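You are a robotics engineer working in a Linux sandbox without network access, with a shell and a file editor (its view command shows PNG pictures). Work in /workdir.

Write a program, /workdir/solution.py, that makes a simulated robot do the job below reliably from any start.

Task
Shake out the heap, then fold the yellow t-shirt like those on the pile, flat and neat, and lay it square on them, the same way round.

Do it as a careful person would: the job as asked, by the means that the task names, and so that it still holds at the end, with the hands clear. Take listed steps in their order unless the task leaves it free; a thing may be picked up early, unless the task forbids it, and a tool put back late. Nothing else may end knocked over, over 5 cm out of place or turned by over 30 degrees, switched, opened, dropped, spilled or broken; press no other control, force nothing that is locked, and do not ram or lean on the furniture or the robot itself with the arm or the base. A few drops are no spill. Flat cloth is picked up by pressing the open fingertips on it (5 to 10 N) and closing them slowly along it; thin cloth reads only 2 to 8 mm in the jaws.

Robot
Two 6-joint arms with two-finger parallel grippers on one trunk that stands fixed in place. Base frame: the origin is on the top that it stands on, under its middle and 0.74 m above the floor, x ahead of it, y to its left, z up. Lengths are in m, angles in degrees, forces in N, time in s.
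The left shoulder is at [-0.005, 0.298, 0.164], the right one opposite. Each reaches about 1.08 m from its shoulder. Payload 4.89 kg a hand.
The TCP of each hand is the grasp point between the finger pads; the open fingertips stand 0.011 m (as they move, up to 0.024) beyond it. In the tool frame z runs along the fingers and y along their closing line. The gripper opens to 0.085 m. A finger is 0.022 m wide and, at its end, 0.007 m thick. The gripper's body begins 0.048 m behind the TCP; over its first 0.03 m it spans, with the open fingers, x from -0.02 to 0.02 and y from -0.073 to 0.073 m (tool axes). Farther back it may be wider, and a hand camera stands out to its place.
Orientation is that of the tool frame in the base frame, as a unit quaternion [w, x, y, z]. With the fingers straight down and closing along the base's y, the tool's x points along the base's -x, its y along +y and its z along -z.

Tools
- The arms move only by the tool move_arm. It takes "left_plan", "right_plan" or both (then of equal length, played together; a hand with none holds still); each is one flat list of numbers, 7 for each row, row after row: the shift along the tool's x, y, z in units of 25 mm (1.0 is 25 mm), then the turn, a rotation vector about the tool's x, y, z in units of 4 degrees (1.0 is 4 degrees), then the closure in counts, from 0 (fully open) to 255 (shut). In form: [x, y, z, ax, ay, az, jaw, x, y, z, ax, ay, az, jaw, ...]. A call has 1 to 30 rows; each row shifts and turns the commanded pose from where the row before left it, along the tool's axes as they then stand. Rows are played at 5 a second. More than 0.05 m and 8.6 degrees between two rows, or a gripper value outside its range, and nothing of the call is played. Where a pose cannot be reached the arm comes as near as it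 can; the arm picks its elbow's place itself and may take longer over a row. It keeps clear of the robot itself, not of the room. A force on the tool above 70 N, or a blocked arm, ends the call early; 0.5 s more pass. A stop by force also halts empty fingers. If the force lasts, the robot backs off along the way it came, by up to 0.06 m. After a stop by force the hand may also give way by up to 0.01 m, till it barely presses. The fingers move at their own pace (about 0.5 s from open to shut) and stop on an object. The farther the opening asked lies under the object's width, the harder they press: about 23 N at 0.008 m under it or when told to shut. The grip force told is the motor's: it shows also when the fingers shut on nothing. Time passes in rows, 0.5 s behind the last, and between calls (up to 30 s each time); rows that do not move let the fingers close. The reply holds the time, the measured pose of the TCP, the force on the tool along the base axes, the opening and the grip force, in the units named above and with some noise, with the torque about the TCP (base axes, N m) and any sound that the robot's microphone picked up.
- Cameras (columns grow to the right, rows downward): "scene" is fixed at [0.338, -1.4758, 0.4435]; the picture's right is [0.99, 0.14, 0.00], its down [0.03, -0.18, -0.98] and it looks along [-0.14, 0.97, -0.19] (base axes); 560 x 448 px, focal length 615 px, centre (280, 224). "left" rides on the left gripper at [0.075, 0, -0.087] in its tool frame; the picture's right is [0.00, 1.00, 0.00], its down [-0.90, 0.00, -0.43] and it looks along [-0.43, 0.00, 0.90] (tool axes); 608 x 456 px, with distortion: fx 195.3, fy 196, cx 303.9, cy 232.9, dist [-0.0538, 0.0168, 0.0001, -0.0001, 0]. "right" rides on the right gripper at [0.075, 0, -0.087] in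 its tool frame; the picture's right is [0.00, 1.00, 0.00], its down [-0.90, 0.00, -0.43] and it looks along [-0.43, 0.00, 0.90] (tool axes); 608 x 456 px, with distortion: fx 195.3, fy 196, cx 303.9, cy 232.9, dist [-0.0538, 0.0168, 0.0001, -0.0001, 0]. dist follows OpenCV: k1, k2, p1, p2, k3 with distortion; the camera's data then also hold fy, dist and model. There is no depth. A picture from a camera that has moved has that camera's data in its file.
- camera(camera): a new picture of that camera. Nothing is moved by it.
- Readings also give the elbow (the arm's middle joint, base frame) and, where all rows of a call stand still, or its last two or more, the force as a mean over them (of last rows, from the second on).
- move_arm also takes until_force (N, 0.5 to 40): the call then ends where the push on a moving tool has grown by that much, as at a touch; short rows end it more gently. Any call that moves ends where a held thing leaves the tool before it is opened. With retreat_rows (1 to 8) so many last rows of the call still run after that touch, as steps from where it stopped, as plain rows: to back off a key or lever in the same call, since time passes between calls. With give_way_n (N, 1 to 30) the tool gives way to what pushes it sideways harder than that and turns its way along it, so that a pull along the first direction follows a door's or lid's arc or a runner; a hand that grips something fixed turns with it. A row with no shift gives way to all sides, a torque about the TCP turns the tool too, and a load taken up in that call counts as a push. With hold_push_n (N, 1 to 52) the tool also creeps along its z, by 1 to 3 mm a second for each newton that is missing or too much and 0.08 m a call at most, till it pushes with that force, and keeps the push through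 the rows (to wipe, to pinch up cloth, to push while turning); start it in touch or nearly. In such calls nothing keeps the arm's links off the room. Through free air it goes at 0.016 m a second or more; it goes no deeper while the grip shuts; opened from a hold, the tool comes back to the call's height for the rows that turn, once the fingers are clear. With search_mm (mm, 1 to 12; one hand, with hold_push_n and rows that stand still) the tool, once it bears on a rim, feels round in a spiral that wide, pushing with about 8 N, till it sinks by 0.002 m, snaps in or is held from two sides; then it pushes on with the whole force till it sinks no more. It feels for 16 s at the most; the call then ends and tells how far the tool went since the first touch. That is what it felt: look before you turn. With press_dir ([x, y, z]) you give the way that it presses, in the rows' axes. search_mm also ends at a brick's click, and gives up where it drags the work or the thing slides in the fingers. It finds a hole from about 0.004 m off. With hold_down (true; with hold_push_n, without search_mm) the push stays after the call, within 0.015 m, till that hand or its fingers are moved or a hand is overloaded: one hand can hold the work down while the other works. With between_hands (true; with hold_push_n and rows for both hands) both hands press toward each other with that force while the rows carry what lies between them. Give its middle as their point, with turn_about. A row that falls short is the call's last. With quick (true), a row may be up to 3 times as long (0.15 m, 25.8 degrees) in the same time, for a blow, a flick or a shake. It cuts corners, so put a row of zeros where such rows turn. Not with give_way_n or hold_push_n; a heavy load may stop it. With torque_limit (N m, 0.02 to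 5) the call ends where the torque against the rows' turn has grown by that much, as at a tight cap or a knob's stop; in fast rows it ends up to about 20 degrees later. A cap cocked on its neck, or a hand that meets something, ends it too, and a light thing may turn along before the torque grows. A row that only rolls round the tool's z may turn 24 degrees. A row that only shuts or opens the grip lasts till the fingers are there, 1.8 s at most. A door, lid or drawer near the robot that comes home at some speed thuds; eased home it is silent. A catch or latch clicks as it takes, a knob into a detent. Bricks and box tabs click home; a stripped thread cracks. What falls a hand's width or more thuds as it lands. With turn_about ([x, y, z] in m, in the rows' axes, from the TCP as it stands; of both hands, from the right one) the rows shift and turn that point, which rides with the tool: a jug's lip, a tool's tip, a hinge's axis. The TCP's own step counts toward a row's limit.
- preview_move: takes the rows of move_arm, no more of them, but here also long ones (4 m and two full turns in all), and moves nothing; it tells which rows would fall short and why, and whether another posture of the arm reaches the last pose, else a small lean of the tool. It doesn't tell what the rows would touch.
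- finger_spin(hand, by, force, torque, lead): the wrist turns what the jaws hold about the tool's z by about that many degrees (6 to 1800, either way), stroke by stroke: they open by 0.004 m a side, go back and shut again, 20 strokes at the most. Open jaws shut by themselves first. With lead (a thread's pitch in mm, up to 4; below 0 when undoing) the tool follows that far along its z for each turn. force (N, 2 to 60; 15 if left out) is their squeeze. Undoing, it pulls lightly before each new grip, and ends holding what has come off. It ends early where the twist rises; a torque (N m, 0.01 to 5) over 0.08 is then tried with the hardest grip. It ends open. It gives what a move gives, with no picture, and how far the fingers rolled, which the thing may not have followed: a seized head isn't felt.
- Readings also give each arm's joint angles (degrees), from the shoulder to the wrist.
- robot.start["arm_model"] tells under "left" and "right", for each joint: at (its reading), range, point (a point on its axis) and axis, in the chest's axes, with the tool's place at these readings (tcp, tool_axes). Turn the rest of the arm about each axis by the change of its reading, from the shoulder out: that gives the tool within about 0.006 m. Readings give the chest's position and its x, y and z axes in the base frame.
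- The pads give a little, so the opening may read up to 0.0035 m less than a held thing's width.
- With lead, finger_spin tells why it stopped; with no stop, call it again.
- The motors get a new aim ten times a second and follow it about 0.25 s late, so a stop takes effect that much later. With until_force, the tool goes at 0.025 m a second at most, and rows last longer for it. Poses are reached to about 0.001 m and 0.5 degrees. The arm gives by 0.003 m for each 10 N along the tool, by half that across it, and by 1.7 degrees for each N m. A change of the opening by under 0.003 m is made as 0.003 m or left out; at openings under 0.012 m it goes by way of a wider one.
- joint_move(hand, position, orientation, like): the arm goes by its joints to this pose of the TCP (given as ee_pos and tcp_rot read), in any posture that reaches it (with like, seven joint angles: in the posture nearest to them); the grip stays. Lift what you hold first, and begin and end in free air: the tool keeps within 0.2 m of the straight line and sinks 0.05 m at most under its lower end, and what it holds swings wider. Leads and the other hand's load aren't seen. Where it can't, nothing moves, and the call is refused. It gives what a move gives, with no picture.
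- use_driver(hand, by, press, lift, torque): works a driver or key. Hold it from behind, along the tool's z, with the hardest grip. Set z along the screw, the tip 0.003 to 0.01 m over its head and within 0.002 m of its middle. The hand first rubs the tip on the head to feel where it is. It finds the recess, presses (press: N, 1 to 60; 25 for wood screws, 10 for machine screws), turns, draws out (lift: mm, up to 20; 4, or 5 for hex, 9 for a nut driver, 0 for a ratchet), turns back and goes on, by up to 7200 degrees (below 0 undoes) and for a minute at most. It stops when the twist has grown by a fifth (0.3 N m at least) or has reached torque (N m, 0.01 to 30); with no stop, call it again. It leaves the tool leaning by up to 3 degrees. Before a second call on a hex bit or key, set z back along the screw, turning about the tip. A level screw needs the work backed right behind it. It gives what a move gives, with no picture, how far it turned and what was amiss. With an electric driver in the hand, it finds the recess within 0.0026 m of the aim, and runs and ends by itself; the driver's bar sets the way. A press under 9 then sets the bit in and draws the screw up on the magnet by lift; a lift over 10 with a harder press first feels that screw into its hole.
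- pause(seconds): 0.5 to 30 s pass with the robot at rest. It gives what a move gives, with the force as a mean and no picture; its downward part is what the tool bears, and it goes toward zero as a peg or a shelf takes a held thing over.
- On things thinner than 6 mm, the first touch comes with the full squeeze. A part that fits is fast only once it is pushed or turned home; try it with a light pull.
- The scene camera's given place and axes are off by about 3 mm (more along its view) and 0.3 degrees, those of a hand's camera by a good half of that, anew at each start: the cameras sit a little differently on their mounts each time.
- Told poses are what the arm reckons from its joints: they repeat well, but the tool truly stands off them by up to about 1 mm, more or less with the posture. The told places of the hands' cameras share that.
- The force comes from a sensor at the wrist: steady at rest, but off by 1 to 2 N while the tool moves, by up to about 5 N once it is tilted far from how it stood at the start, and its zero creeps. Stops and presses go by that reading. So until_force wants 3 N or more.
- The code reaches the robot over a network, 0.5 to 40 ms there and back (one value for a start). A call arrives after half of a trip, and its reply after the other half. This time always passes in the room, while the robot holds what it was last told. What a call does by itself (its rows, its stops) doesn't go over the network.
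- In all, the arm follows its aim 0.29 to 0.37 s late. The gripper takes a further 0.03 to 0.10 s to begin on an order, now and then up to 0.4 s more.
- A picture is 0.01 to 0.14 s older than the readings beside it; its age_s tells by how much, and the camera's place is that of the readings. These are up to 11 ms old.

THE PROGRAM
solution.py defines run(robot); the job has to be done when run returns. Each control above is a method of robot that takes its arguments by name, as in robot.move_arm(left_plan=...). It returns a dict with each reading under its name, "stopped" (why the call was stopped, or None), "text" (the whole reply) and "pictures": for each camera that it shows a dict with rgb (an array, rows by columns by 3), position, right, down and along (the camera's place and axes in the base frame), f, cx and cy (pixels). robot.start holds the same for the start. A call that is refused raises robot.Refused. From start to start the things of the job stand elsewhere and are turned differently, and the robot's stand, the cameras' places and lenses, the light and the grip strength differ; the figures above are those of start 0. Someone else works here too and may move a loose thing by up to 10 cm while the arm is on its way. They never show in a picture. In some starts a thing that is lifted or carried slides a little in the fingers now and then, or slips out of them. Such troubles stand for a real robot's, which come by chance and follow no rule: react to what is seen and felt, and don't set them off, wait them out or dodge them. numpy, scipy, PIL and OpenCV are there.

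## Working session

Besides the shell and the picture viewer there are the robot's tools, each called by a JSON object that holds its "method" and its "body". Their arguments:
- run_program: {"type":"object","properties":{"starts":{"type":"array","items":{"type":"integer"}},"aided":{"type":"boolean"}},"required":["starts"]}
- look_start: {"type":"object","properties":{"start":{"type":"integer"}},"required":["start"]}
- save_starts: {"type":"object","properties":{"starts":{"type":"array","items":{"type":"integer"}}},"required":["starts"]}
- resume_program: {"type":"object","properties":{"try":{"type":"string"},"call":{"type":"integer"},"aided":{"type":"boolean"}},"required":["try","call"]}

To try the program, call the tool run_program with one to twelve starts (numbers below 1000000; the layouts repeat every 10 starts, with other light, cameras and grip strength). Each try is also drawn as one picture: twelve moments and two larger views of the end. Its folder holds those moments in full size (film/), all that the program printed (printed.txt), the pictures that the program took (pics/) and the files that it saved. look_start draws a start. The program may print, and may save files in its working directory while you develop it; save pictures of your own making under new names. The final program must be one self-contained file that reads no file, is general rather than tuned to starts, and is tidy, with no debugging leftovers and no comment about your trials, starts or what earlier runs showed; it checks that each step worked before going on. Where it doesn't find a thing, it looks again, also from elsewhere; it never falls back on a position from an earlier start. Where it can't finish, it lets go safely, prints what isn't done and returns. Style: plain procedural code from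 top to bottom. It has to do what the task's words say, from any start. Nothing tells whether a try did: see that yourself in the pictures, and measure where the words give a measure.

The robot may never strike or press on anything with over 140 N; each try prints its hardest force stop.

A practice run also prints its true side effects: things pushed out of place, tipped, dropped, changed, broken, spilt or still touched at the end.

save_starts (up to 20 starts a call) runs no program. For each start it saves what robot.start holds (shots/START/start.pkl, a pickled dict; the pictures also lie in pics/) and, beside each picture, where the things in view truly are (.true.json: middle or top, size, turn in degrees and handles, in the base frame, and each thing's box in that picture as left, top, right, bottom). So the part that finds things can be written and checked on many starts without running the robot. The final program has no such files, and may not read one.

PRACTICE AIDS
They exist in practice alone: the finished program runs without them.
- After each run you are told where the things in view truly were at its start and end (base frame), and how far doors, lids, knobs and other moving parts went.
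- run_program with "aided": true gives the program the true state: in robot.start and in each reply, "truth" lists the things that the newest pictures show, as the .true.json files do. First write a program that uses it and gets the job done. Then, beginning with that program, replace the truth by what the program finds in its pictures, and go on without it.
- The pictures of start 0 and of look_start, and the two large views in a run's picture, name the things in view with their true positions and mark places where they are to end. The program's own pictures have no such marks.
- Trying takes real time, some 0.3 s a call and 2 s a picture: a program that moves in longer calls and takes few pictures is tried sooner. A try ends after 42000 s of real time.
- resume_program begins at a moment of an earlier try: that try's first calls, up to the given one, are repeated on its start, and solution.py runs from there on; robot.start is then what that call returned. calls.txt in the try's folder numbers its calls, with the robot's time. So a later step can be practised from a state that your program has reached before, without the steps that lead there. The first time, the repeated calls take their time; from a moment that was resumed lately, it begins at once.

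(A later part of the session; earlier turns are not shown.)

View /workdir/start0/pics/000_scene.png

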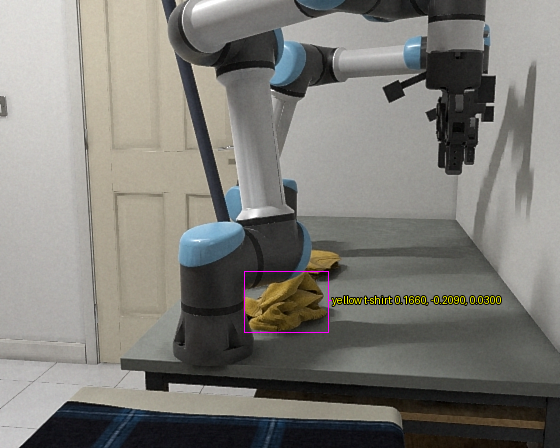

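View /tmp/a.png

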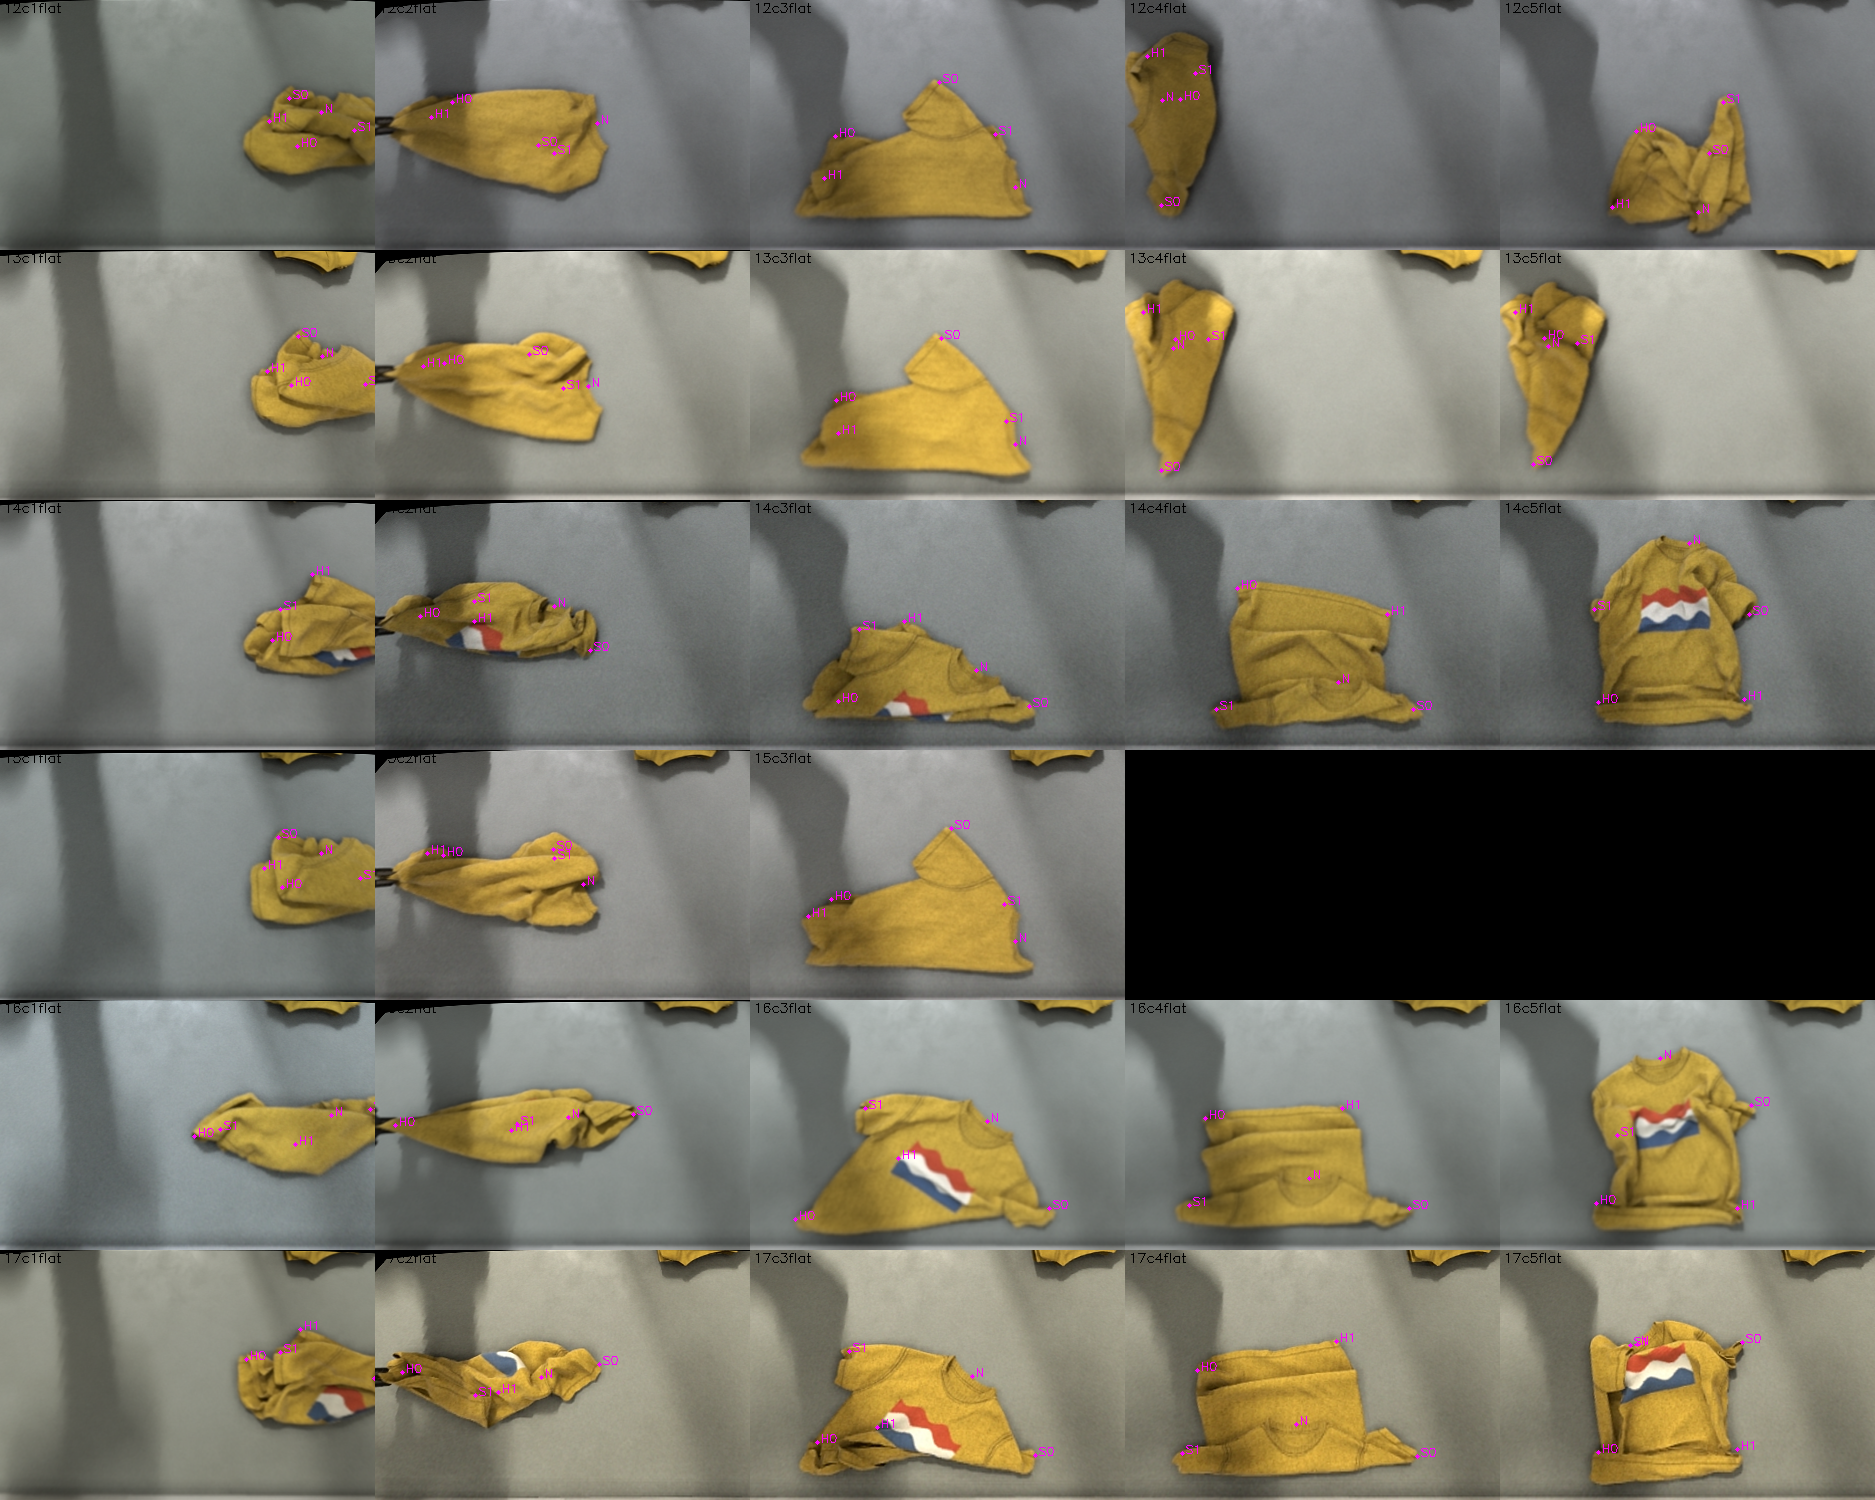

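View /tmp/b.png

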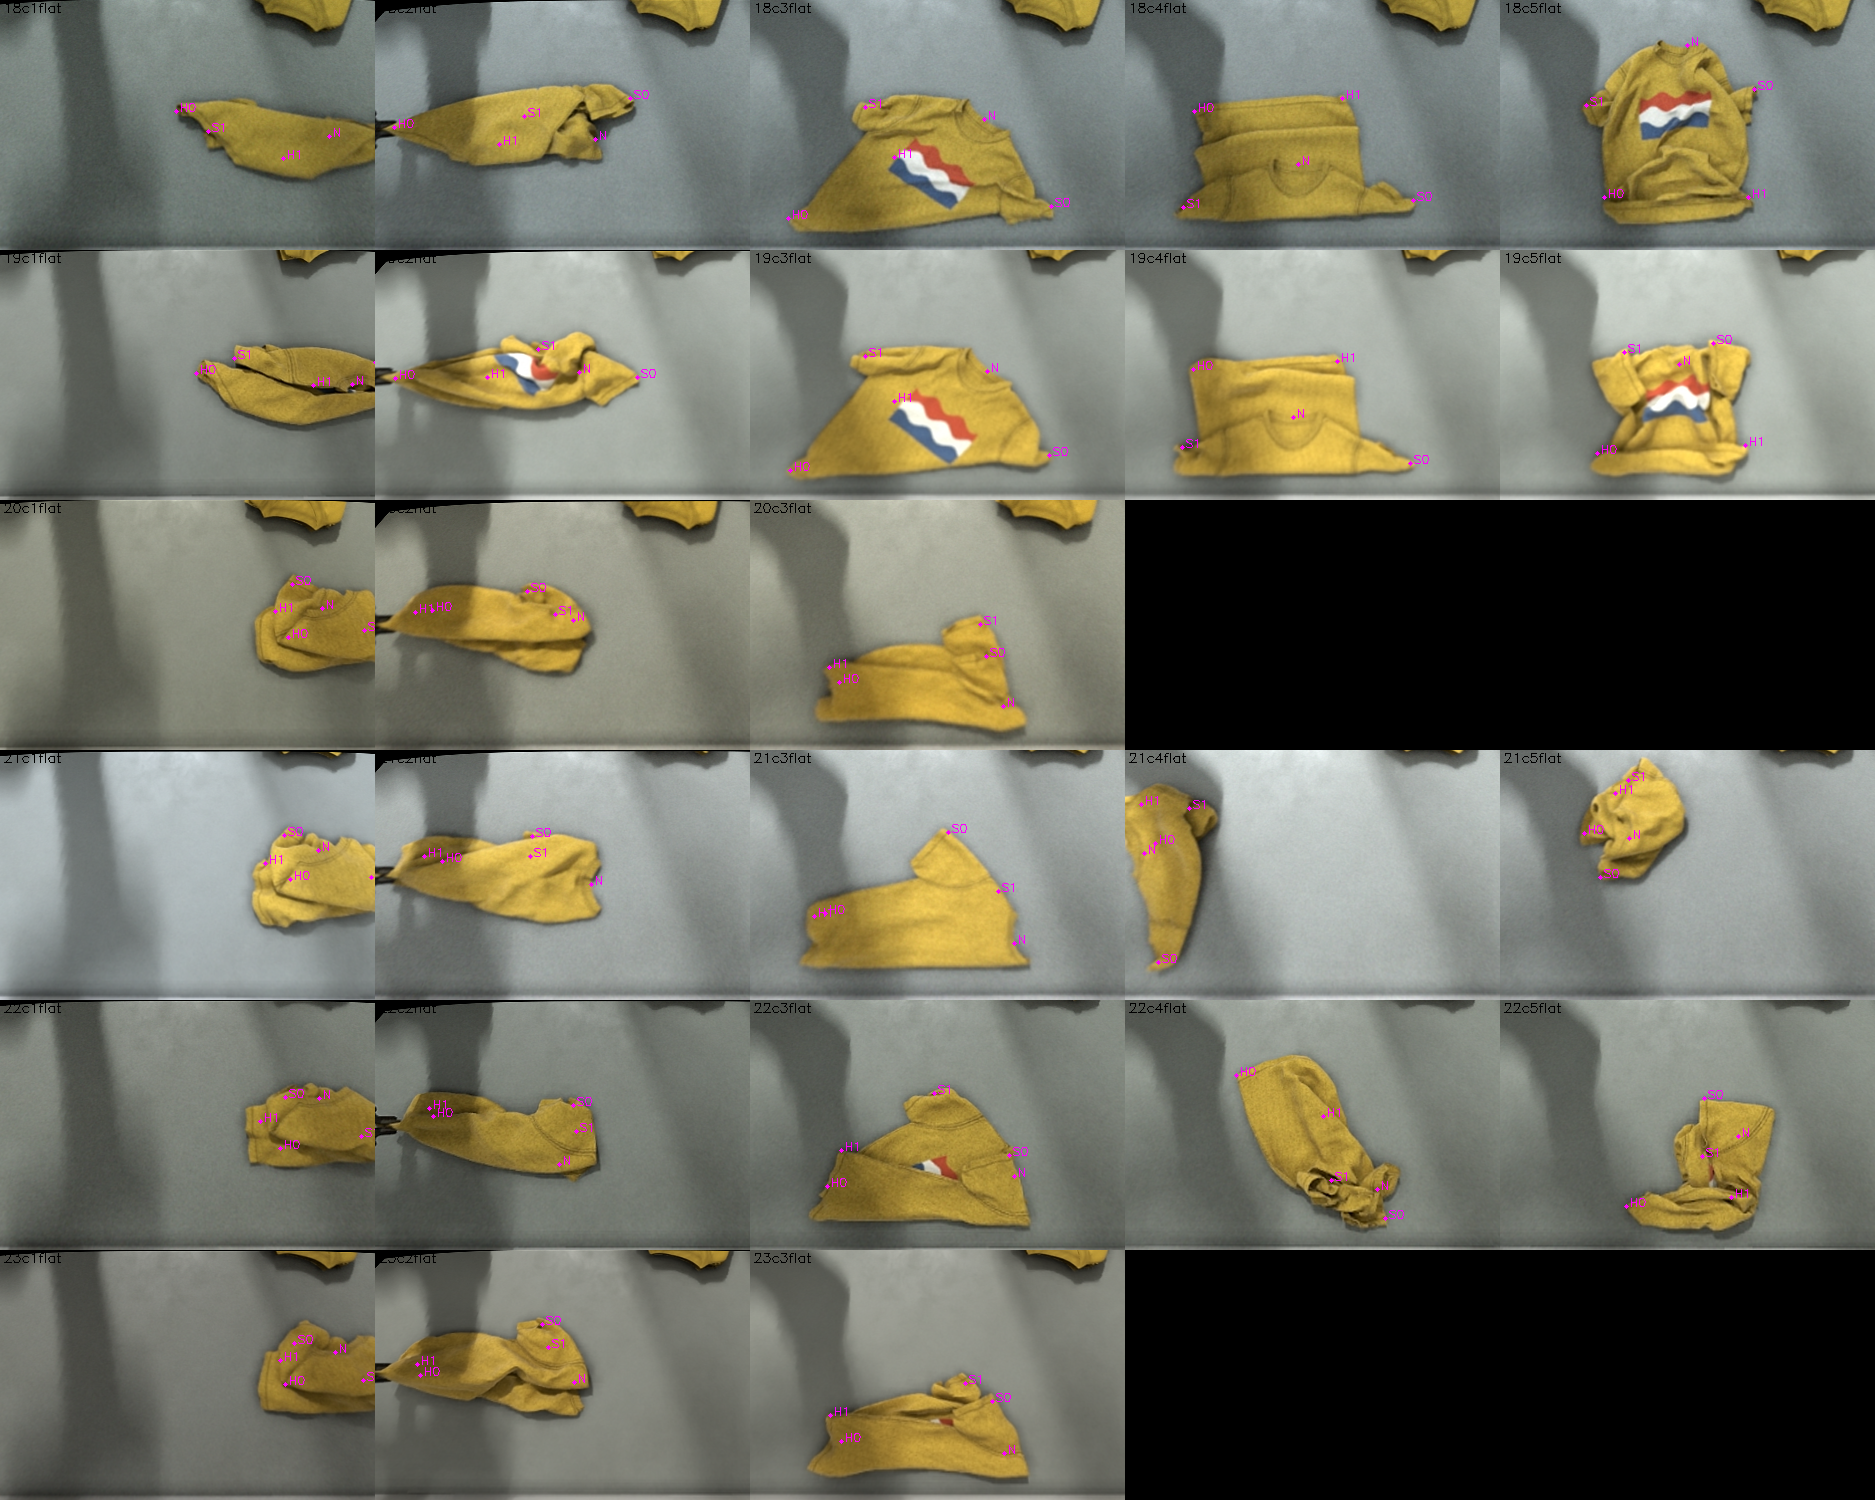

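```bash
cd /workdir/dev; grep -il "left the tool\|slip\|slid" ../runs/00[456]*/printed.txt ../runs/00[456]*/calls.txt; sed -n 1,60p ../runs/006_start16/printed.txt | cut -c1-260; sed -n 1,12p ../runs/006_start16/calls.txt | cut -c1-250; sed -n 1,75p ../solution.py; cat vis.py
```

```text
../runs/006_start12/printed.txt
../runs/006_start13/printed.txt
../runs/006_start21/printed.txt
{'gap': 0.06, 'force': False, 'dz': -0.002, 'rows': 3, 'shake': 0}
hover      t=5.5 real=41  | l [0.2075, -0.1339, 0.0491] F [-0.3, -0.1, 0.5] gap 0.0605  | r [0.1997, -0.9001, 0.4005] F [0.3, 0.8, 0.3] gap 0.0851
   >> stopped in row 1 (left hand): the force on the tool changed by as much as was asked; the commanded pose now lies on the row's line, as far along as the tool got
   STOPPED stopped in row 1 (left hand): the force on the tool changed by as much as was asked; the commanded pose now lies on the row's line, as far along as the tool got
touch      t=7.7 real=146  | l [0.2079, -0.1349, 0.0229] F [-0.2, 0.2, 2.4] gap 0.0605  | r [0.1997, -0.9001, 0.4005] F [0.1, 0.8, 0.4] gap 0.0851
shut       t=11.4 real=628  | l [0.208, -0.1348, 0.0277] F [-0.6, 1.1, 6.5] gap 0.0040  | r [0.1997, -0.9001, 0.4005] F [0.1, 0.8, 0.2] gap 0.0851
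up1        t=16.5 real=915  | l [0.4487, -0.1487, 0.5491] F [0.7, -0.3, -1.1] gap 0.0035  | r [0.42, -0.6197, 0.3] F [0.4, 1.2, -0.4] gap 0.0851
TRUTH c1 hang [[0.45, -0.212, 0.11], [0.454, -0.071, 0.263], [0.447, -0.184, 0.509], [0.493, -0.123, 0.105]] neck [0.39, -0.13, 0.318] open 0.11 top 0.558
laid1      t=20.3 real=1109  | l [0.4495, 0.3317, 0.0518] F [-0.1, -1.1, 0.4] gap 0.0035  | r [0.501, -0.3002, 0.379] F [0.4, 0.2, -0.4] gap 0.0851
look1      t=24.9 real=1204  | l [0.4203, 0.6202, 0.3003] F [1.4, -0.4, -0.2] gap 0.0851  | r [0.5, -0.0205, 0.3798] F [0.0, 0.0, 0.0] gap 0.0851
TRUTH c1 flat [[0.473, -0.032, 0.008], [0.488, 0.17, 0.002], [0.42, 0.32, 0.025], [0.459, 0.021, 0.001]] neck [0.431, 0.244, 0.01] open 0.3 top 0.051
hover      t=28.9 real=1221  | l [0.4204, 0.6202, 0.3] F [1.6, -0.6, -0.1] gap 0.0851  | r [0.4634, -0.0134, 0.0372] F [0.5, -0.2, -0.3] gap 0.0600
touch      t=30.0 real=1235  | l [0.4203, 0.6202, 0.3001] F [1.6, -0.6, 0.0] gap 0.0851  | r [0.4646, -0.0125, 0.0194] F [-1.6, -0.9, 8.1] gap 0.0608
shut       t=31.9 real=1298  | l [0.4203, 0.6202, 0.3001] F [1.7, -0.5, -0.3] gap 0.0851  | r [0.465, -0.0123, 0.0248] F [0.1, 1.6, 14.2] gap 0.0032
up2        t=35.5 real=1441  | l [0.4204, 0.6202, 0.3001] F [1.7, -0.7, -0.2] gap 0.0851  | r [0.4514, 0.1507, 0.5937] F [1.1, 0.9, -0.7] gap 0.0032
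TRUTH c2 hang [[0.452, 0.154, 0.567], [0.444, 0.153, 0.396], [0.435, 0.282, 0.193], [0.462, 0.118, 0.304]] neck [0.431, 0.177, 0.223] open 0.1 top 0.625
laid2      t=39.5 real=1657  | l [0.4998, 0.1, 0.3782] F [0.1, -0.2, 0.4] gap 0.0851  | r [0.4502, -0.3583, 0.0482] F [0.5, 0.3, -0.2] gap 0.0032
TRUTH c2 flat [[0.451, -0.378, 0.03], [0.46, -0.147, 0.016], [0.43, 0.096, 0.001], [0.448, -0.135, 0.001]] neck [0.435, -0.034, 0.003] open 0.3 top 0.072
hover      t=42.6 real=1810  | l [0.4244, 0.0788, 0.0373] F [0.2, 0.3, 0.2] gap 0.0600  | r [0.4502, -0.3583, 0.0481] F [0.5, 0.5, -0.2] gap 0.0032
touch      t=43.8 real=1872  | l [0.4266, 0.0799, 0.0186] F [-3.2, 1.0, 6.6] gap 0.0608  | r [0.4502, -0.3582, 0.0481] F [0.4, 0.6, 0.1] gap 0.0032
shut       t=46.7 real=2036  | l [0.4268, 0.0793, 0.024] F [1.7, 0.9, 11.2] gap 0.0040  | r [0.4502, -0.3582, 0.0482] F [0.3, 0.7, 0.2] gap 0.0032
up         t=49.5 real=2177  | l [0.3609, 0.1192, 0.4466] F [-0.1, -0.2, -0.6] gap 0.0040  | r [0.3605, -0.2801, 0.45] F [0.3, 0.5, -0.3] gap 0.0032
   >> stopped in row 2 (right hand): the force on the tool changed by as much as was asked; the commanded pose now lies on the row's line, as far along as the tool got
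   STOPPED stopped in row 2 (right hand): the force on the tool changed by as much as was asked; the commanded pose now lies on the row's line, as far along as the tool got
taut       t=52.7 real=2300  | l [0.3606, 0.1748, 0.4495] F [0.4, -3.0, 0.4] gap 0.0035  | r [0.3602, -0.335, 0.4497] F [0.2, 3.3, 0.0] gap 0.0032
TRUTH c3 hang [[0.361, -0.348, 0.426], [0.379, -0.133, 0.307], [0.361, 0.181, 0.423], [0.36, -0.189, 0.171]] neck [0.369, 0.046, 0.255] open 0.12 top 0.476
width 0.5098
laid       t=57.4 real=2491  | l [0.6092, 0.1665, 0.0404] F [-0.1, -1.6, 0.2] gap 0.0035  | r [0.6109, -0.3282, 0.0405] F [0.1, 1.6, 0.3] gap 0.0032
free       t=59.8 real=2563  | l [0.6002, 0.1996, 0.1396] F [-0.1, 0.2, -0.3] gap 0.0400  | r [0.5995, -0.3596, 0.1396] F [-0.1, 0.4, -0.5] gap 0.0400
look       t=62.9 real=2574  | l [0.4994, -0.0194, 0.4204] F [0.0, 0.0, 0.0] gap 0.0851  | r [0.4508, -0.6005, 0.3498] F [0.3, 0.9, 0.2] gap 0.0851
TRUTH c3 flat [[0.638, -0.329, 0.002], [0.516, -0.124, 0.002], [0.617, 0.179, 0.001], [0.418, -0.189, 0.001]] neck [0.442, 0.055, 0.002] open 0.62 top 0.026
{'left': (array([0.61 , 0.157]), np.float64(-87.61605849741557)), 'right': (array([ 0.431, -0.171]), np.float64(54.26139903264078))}
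hover      t=66.5 real=2602  | l [0.6091, 0.1569, 0.0363] F [0.1, -0.4, 0.4] gap 0.0605  | r [0.4287, -0.171, 0.0361] F [0.0, -0.6, -0.3] gap 0.0605
touch      t=67.6 real=2644  | l [0.611, 0.1561, 0.0202] F [0.4, 0.7, 9.0] gap 0.0611  | r [0.4317, -0.1716, 0.0212] F [-1.9, -1.3, 11.4] gap 0.0611
shut       t=70.1 real=2806  | l [0.6117, 0.1571, 0.026] F [1.8, -1.1, 17.6] gap 0.0064  | r [0.4331, -0.1704, 0.0265] F [-0.9, 0.4, 24.0] gap 0.0048
up         t=73.6 real=3398  | l [0.3617, 0.119, 0.4742] F [0.1, -0.9, -0.8] gap 0.0064  | r [0.3597, -0.2792, 0.4717] F [-0.1, 1.7, -0.6] gap 0.0045
   >> stopped in row 1 (left hand): the force on the tool changed by as much as was asked; the commanded pose now lies on the row's line, as far along as the tool got
   STOPPED stopped in row 1 (left hand): the force on the tool changed by as much as was asked; the commanded pose now lies on the row's line, as far along as the tool got
taut       t=75.2 real=3658  | l [0.3616, 0.1339, 0.4758] F [0.1, -3.0, 0.1] gap 0.0064  | r [0.3603, -0.2942, 0.4738] F [0.2, 3.9, 0.2] gap 0.0045
TRUTH c4 hang [[0.373, -0.259, 0.185], [0.368, 0.027, 0.182], [0.355, 0.154, 0.461], [0.358, -0.312, 0.451]] neck [0.357, -0.056, 0.405] open 0.13 top 0.486
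width 0.42810000000000004
laid       t=79.9 real=4287  | l [0.609, 0.1263, 0.0392] F [0.1, -0.9, 0.2] gap 0.0064  | r [0.6108, -0.2876, 0.041] F [0.5, 1.3, 0.0] gap 0.0045
free       t=82.2 real=4481  | l [0.6, 0.1588, 0.1403] F [0.6, -0.4, -1.2] gap 0.0403  | r [0.6002, -0.3185, 0.1405] F [0.6, 0.7, -0.6] gap 0.0403
look       t=85.3 real=4504  | l [0.4994, -0.0209, 0.4195] F [0.6, -0.1, -0.6] gap 0.0848  | r [0.4501, -0.5998, 0.3498] F [-0.3, -0.3, 0.1] gap 0.0851
TRUTH c4 flat [[0.438, -0.258, 0.005], [0.417, 0.014, 0.002], [0.617, 0.15, 0.019], [0.612, -0.291, 0.017]] neck [0.557, -0.052, 0.006] open 0.52 top 0.039
{'left': (array([0.436, 0.004]), np.float64(-27.89869813622552)), 'right': (array([ 0.45, -0.24]), np.float64(56.6729218858691))}
hover      t=88.6 real=4555  | l [0.4356, 0.0027, 0.0375] F [0.0, -0.6, 0.3] gap 0.0600  | r [0.4492, -0.2406, 0.0354] F [0.6, 0.0, -0.1] gap 0.0605
touch      t=89.8 real=4647  | l [0.4368, 0.0034, 0.0216] F [-1.7, 1.5, 12.7] gap 0.0611  | r [0.4502, -0.24, 0.0204] F [-1.7, -1.0, 11.3] gap 0.0611
shut       t=95.9 real=5392  | l [0.4384, 0.0022, 0.0266] F [2.2, 0.7, 22.7] gap 0.0067  | r [0.4519, -0.2386, 0.0259] F [1.5, 3.5, 10.1] gap 0.0051
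   SHORT left 0.011 [0.36 0.04 0.5 ] [25.5, -8.7, 0.0, 80.7, 80.1, 71.7, -62.8]
   SHORT right 0.01 [ 0.36 -0.2   0.5 ] [2.2, -20.5, 0.0, 86.8, 66.7, 70.7, -87.3]
up         t=98.9 real=5706  | l [0.3666, 0.0416, 0.4914] F [-0.1, -0.5, -0.5] gap 0.0056  | r [0.3631, -0.1943, 0.492] F [1.1, 1.1, -0.4] gap 0.0051
   >> stopped in row 1 (left hand): the force on the tool changed by as much as was asked; the commanded pose now lies on the row's line, as far along as the tool got
   STOPPED stopped in row 1 (left hand): the force on the tool changed by as much as was asked; the commanded pose now lies on the row's line, as far along as the tool got
taut       t=100.6 real=5919  | l [0.3649, 0.0576, 0.4945] F [-0.1, -2.6, -0.4] gap 0.0040  | r [0.3624, -0.2118, 0.4943] F [1.1, 3.2, -0.3] gap 0.0051
TRUTH c5 hang [[0.357, -0.236, 0.472], [0.361, 0.066, 0.466], [0.348, 0.049, 0.146], [0.43, -0.227, 0.214]] neck [0.387, -0.101, 0.116] open 0.13 top 0.51
width 0.2694
laid       t=105.5 real=6455  | l [0.6091, 0.0507, 0.0399] F [-0.3, -0.8, 1.3] gap 0.0040  | r [0.6091, -0.2103, 0.0413] F [0.1, 1.3, 0.2] gap 0.0051
free       t=107.6 real=6619  | l [0.6003, 0.0787, 0.1399] F [-0.4, -0.2, -0.4] gap 0.0400  | r [0.6008, -0.2384, 0.1395] F [-0.2, 0.3, -0.1] gap 0.0400
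look       t=110.7 real=6674  | l [0.4998, -0.0206, 0.4194] F [-0.2, -0.3, -0.9] gap 0.0851  | r [0.4489, -0.6003, 0.3493] F [0.7, -0.1, -0.7] gap 0.0851
1 2.7 s move_arm
2 2.7 s camera
3 5.5 s move_arm
4 5.5 s camera
5 7.7 s move_arm
6 11.4 s move_arm
7 11.4 s camera
8 16.5 s move_arm
9 16.5 s camera
10 16.6 s camera
11 16.6 s camera
12 20.3 s move_arm
import time, pickle, os
import numpy as np, cv2
from scipy import ndimage
from scipy.spatial.transform import Rotation as Rot
np.set_printoptions(precision=3, suppress=True, linewidth=200)
HANDS = ('left', 'right')
SIDE = {'left': 1.0, 'right': -1.0}
S = {}
RES = 0.002
X0, X1, Y0, Y1 = -0.1, 0.7, -0.5, 0.7

def down(yaw=0.0, lean=(0.0, 0.0)):
    """Fingers down, turned by yaw, then leaning (degrees) so that they point toward +x, +y."""
    R = Rot.from_euler('z', yaw, degrees=True).as_matrix() @ np.diag([-1.0, 1.0, -1.0])
    return Rot.from_rotvec(np.radians([lean[1], -lean[0], 0.0])).as_matrix() @ R

def note(r):
    S['r'] = r
    for l in r['text'].split('\n'):
        if not l.startswith(('clock', 'left_', 'right_', 'chest', 'head pan')) and 'joints allow' not in l:
            print('   >>', l)
    return r

def pose(h):
    r = S['r']; q = r[h + '_tcp_rot']
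    return np.array(r[h + '_ee_pos'], float), Rot.from_quat([q[1], q[2], q[3], q[0]]).as_matrix()

def init(robot):
    S['robot'] = robot
    note(robot.start)
    S['gap'] = {h: (robot.start[h + '_opening'] if robot.start[h + '_grip_force'] < 5 else 0.0) for h in HANDS}
    S['n'] = 0; S['t0'] = time.time(); S['calls'] = 0

def show(tag=''):
    r = S['r']
    print('%-10s t=%.1f real=%.0f' % (tag, r['clock'], time.time() - S['t0']), *[' | %s %s F %s gap %.4f' % (h[0], r[h + '_ee_pos'], r[h + '_contact_force'], r[h + '_opening']) for h in HANDS], flush=True)

def counts(gap):
    return int(np.clip(round(255 * (1 - gap / 0.085)), 0, 255))

def tip(gap):
    return np.sqrt(0.0568 ** 2 - (gap / 2 - 0.0054) ** 2) - 0.0325

def move(*keys, **kw):
    """Each key: {hand: (position, rotation, gap), 'n': rows, 'step': m a row}; None keeps a value."""
    hands = [h for h in HANDS if any(h in k for k in keys)]
    cur = {h: (*pose(h), S['gap'][h]) for h in hands}
    path = {h: [] for h in hands}
    big = 3 if kw.get('quick') else 1
    for k in keys:
        goal, n = {}, k.get('n', 1)
        for h in hands:
            g = (tuple(k.get(h, ())) + (None,) * 3)[:3]
            goal[h] = [c if v is None else np.array(v, float) for c, v in zip(cur[h], g)]
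            n = max(n, np.linalg.norm(goal[h][0] - cur[h][0]) / k.get('step', 0.047 * big), np.degrees(Rot.from_matrix(cur[h][1].T @ goal[h][1]).magnitude()) / (8.2 * big))
        n = int(np.ceil(n - 1e-6))
        for h in hands:
            (p, R, g), (p2, R2, g2) = cur[h], goal[h]
            rv = Rot.from_matrix(R.T @ R2).as_rotvec()
            path[h] += [(p + (p2 - p) * t, R @ Rot.from_rotvec(rv * t).as_matrix(), g + (g2 - g) * t if k.get('ease') else g2) for t in np.arange(1, n + 1) / n]
            cur[h] = goal[h]
    n = len(path[hands[0]])
    for i in range(0, n, 30):
        args = {}
        for h in hands:
            p, R = pose(h); rows = []
            for p2, R2, g in path[h][i:i + 30]:
                d = R.T @ (p2 - p); rv = np.degrees(Rot.from_matrix(R.T @ R2).as_rotvec())
                d *= min(1, 0.0498 * big / max(np.linalg.norm(d), 1e-9)); rv *= min(1, 8.55 * big / max(np.linalg.norm(rv), 1e-9))
                rows += [*map(float, d / 0.025), *map(float, rv / 4), counts(g)]
                p, R = p + R @ d, R @ Rot.from_rotvec(np.radians(rv)).as_matrix()
                S['gap'][h] = float(g)
            args[h + '_plan'] = rows
        r = note(S['robot'].move_arm(**args, **kw)); S['calls'] += 1
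        if r['stopped']:
import numpy as np, cv2, pickle, json
def load(f):
    if f.endswith('.pkl'):
        return pickle.load(open(f,'rb'))['pic']
    p=json.load(open(f[:-4]+'.json')); p={k:(np.array(v) if isinstance(v,list) else v) for k,v in p.items()}
    p['rgb']=cv2.imread(f)[:,:,::-1].copy(); return p
def project(pic,P):
    d=np.asarray(P,float)-pic['position']
    z=d@pic['along']; zz=np.where(z>1e-3,z,1e-3)
    x=d@pic['right']/zz; y=d@pic['down']/zz
    if 'dist' in pic:
        k1,k2,p1,p2,k3=pic['dist']; r2=np.minimum(x*x+y*y,6)
        k=1+k1*r2+k2*r2*r2
        x,y=x*k+2*p1*x*y+p2*(r2+2*x*x), y*k+p1*(r2+2*y*y)+2*p2*x*y
    return np.stack([x*pic['f']+pic['cx'], y*pic.get('fy',pic['f'])+pic['cy']],-1)
def ray(pic,uv):
    uv=np.asarray(uv,float)
    x0=(uv[...,0]-pic['cx'])/pic['f']; y0=(uv[...,1]-pic['cy'])/pic.get('fy',pic['f'])
    x,y=x0,y0
    if 'dist' in pic:
        k1,k2=pic['dist'][:2]
        for _ in range(12):
            r2=x*x+y*y; k=1+k1*r2+k2*r2*r2; x,y=x0/k,y0/k
    return x[...,None]*pic['right']+y[...,None]*pic['down']+pic['along']
def on_plane(pic,uv,z=0.0):
    d=ray(pic,uv); return pic['position']+d*((z-pic['position'][2])/d[...,2:3])
def topview(pic,x0=-0.1,x1=0.7,y0=-0.55,y1=0.65,z=0.0,res=0.0015,grid=True):
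    X,Y=np.meshgrid(np.arange(x0,x1,res),np.arange(y0,y1,res),indexing='ij')
    uv=project(pic,np.stack([X,Y,np.full_like(X,z)],-1)).astype(np.float32)
    im=cv2.remap(pic['rgb'],uv[...,0],uv[...,1],cv2.INTER_CUBIC)
    if grid:
        for x in np.arange(np.ceil(x0*10)/10,x1,0.1):
            cv2.putText(im,'%.1f'%x,(2,int((x-x0)/res)+4),0,0.4,(255,0,255))
            for y in np.arange(np.ceil(y0*10)/10,y1,0.1):
                cv2.circle(im,(int(round((y-y0)/res)),int(round((x-x0)/res))),1,(255,0,255),-1)
        for y in np.arange(np.ceil(y0*10)/10,y1,0.1):
            cv2.putText(im,'%.1f'%y,(int((y-y0)/res)-12,12),0,0.4,(255,0,255))
    return im
def save(f,im): cv2.imwrite(f,im[:,:,::-1])
```

```bash
cd /workdir/dev; for s in 12 13 21; do grep -i -B3 -A2 "left the tool\|slip\|slid" ../runs/006_start$s/printed.txt | cut -c1-300; echo ----; done; sed -n 75,100p ../solution.py; tail -5 ../runs/006_start16/printed.txt | cut -c1-400
```

```text
hover      t=78.7 real=3596  | l [0.4811, 0.0555, 0.0403] F [-0.2, -0.1, 0.9] gap 0.0403  | r [0.3892, -0.0443, 0.0381] F [-0.1, -0.6, 0.2] gap 0.0400
touch      t=79.7 real=3723  | l [0.4828, 0.0541, 0.0264] F [-1.5, 1.7, 10.3] gap 0.0407  | r [0.3887, -0.043, 0.025] F [0.2, -1.0, 7.9] gap 0.0403
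shut       t=86.1 real=4674  | l [0.4822, 0.0522, 0.028] F [-4.7, -3.4, 20.2] gap 0.0063  | r [0.3887, -0.042, 0.0269] F [2.8, 0.9, 14.0] gap 0.0048
   >> stopped in row 9 (left hand): the held thing left the tool; the commanded pose is now the measured one
   STOPPED stopped in row 9 (left hand): the held thing left the tool; the commanded pose is now the measured one
up         t=88.4 real=4945  | l [0.4293, 0.0809, 0.2883] F [0.1, 0.2, -0.6] gap 0.0000  | r [0.3765, -0.1485, 0.2899] F [0.1, -0.1, 0.0] gap 0.0022
taut       t=99.8 real=5614  | l [0.3601, 0.1798, 0.4807] F [-0.1, -0.3, 0.1] gap 0.0000  | r [0.3599, -0.3401, 0.4794] F [0.1, -0.2, -0.7] gap 0.0022
----
hover      t=77.1 real=4113  | l [0.551, 0.0715, 0.036] F [-0.1, -0.6, 0.4] gap 0.0605  | r [0.3989, -0.0408, 0.0376] F [0.1, 0.0, -0.4] gap 0.0596
touch      t=78.3 real=4239  | l [0.5501, 0.0718, 0.0221] F [0.1, 0.7, 7.8] gap 0.0607  | r [0.3994, -0.0406, 0.0208] F [-0.4, -1.3, 7.7] gap 0.0605
shut       t=81.0 real=4619  | l [0.5499, 0.0712, 0.0276] F [-4.6, -2.8, 16.8] gap 0.0077  | r [0.3998, -0.0396, 0.0258] F [1.2, -0.3, 9.1] gap 0.0035
   >> stopped in row 12 (left hand): the held thing left the tool; the commanded pose is now the measured one
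   STOPPED stopped in row 12 (left hand): the held thing left the tool; the commanded pose is now the measured one
up         t=84.1 real=4999  | l [0.4255, 0.1017, 0.3596] F [0.7, -0.9, -0.4] gap 0.0000  | r [0.3741, -0.1983, 0.3624] F [-0.8, -1.0, -0.5] gap 0.0035
taut       t=92.2 real=5514  | l [0.3595, 0.1798, 0.4799] F [0.6, -0.5, -0.4] gap 0.0000  | r [0.3595, -0.3397, 0.4795] F [-0.1, -0.1, -0.6] gap 0.0035
--
   STOPPED stopped in row 1 (left hand): the arm was blocked (hand on the other arm); the commanded pose is now the measured one
shut       t=110.4 real=6827  | l [0.3931, -0.2971, 0.0298] F [0.5, 0.0, 7.6] gap 0.0499  | r [0.3381, -0.3676, 0.0247] F [0.2, 1.7, 9.5] gap 0.0495
   >> stops so far: 1
   >> stopped in row 4 (left hand): the held thing left the tool; the commanded pose is now the measured one
   STOPPED stopped in row 4 (left hand): the held thing left the tool; the commanded pose is now the measured one
up         t=112.0 real=6993  | l [0.3905, -0.2832, 0.1637] F [0.3, -0.2, -0.2] gap 0.0000  | r [0.3394, -0.3574, 0.1632] F [-0.1, -1.1, 0.1] gap 0.0000
   >> stops so far: 1
----
hover      t=83.8 real=4580  | l [0.4934, 0.0599, 0.0411] F [0.3, 0.1, 0.3] gap 0.0400  | r [0.3863, -0.0251, 0.0417] F [0.1, 0.2, 0.7] gap 0.0403
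touch      t=84.8 real=4641  | l [0.4953, 0.0589, 0.027] F [-0.3, 0.8, 3.4] gap 0.0400  | r [0.3875, -0.027, 0.0266] F [-0.4, -0.3, 1.2] gap 0.0403
shut       t=92.1 real=5792  | l [0.4958, 0.0579, 0.0286] F [-2.1, -1.5, 7.6] gap 0.0080  | r [0.3886, -0.0264, 0.0272] F [2.4, 0.5, 7.2] gap 0.0029
   >> stopped in row 8 (left hand): the held thing left the tool; the commanded pose is now the measured one
   STOPPED stopped in row 8 (left hand): the held thing left the tool; the commanded pose is now the measured one
up         t=94.5 real=6158  | l [0.445, 0.0804, 0.2687] F [0.6, 0.0, 0.0] gap 0.0000  | r [0.3779, -0.1197, 0.2691] F [-0.3, -0.5, 0.1] gap 0.0029
taut       t=107.5 real=7279  | l [0.3595, 0.18, 0.4794] F [0.7, -0.1, 0.3] gap 0.0000  | r [0.3605, -0.3402, 0.4805] F [-0.9, -0.4, 0.0] gap 0.0029
----
        if r['stopped']:
            print('   STOPPED', r['stopped'])
            return r
    for h in hands:
        e = np.linalg.norm(pose(h)[0] - cur[h][0])
        if e > 0.01 and 'hold_push_n' not in kw: print('   SHORT', h, round(e, 3), cur[h][0], S['r'][h + '_joint angles'])
    return r

def snap(cam, name=''):
    rr = S['robot'].camera(camera=cam); S['calls'] += 1
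    pic = rr['pictures'][cam]
    r = {k: v for k, v in S['r'].items() if k != 'pictures'}
    for t in rr.get('truth') or []:
        if 'own_corners' in t: r['shirt'] = S['truth'] = t
    S['n'] += 1
    pickle.dump({'pic': pic, 'r': r, 'call': S['calls']}, open('snap_%03d_%s_%s.pkl' % (S['n'], name, cam), 'wb'))
    return pic

def project(pic, P):
    d = np.asarray(P, float) - pic['position']
    z = np.maximum(d @ pic['along'], 1e-3)
    x, y = d @ pic['right'] / z, d @ pic['down'] / z
    if 'dist' in pic:
        k1, k2 = pic['dist'][:2]; r2 = np.minimum(x * x + y * y, 6)
        k = 1 + k1 * r2 + k2 * r2 * r2
        x, y = x * k, y * k
laid       t=105.5 real=6455  | l [0.6091, 0.0507, 0.0399] F [-0.3, -0.8, 1.3] gap 0.0040  | r [0.6091, -0.2103, 0.0413] F [0.1, 1.3, 0.2] gap 0.0051
free       t=107.6 real=6619  | l [0.6003, 0.0787, 0.1399] F [-0.4, -0.2, -0.4] gap 0.0400  | r [0.6008, -0.2384, 0.1395] F [-0.2, 0.3, -0.1] gap 0.0400
look       t=110.7 real=6674  | l [0.4998, -0.0206, 0.4194] F [-0.2, -0.3, -0.9] gap 0.0851  | r [0.4489, -0.6003, 0.3493] F [0.7, -0.1, -0.7] gap 0.0851
TRUTH c5 flat [[0.608, -0.227, 0.012], [0.617, 0.056, 0.039], [0.411, 0.083, 0.003], [0.471, -0.184, 0.001]] neck [0.318, -0.099, 0.004] open 0.59 top 0.043
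end        t=110.7 real=6694  | l [0.4998, -0.0206, 0.4194] F [-0.2, -0.3, -0.9] gap 0.0851  | r [0.4489, -0.6003, 0.3493] F [0.7, -0.1, -0.7] gap 0.0851
```

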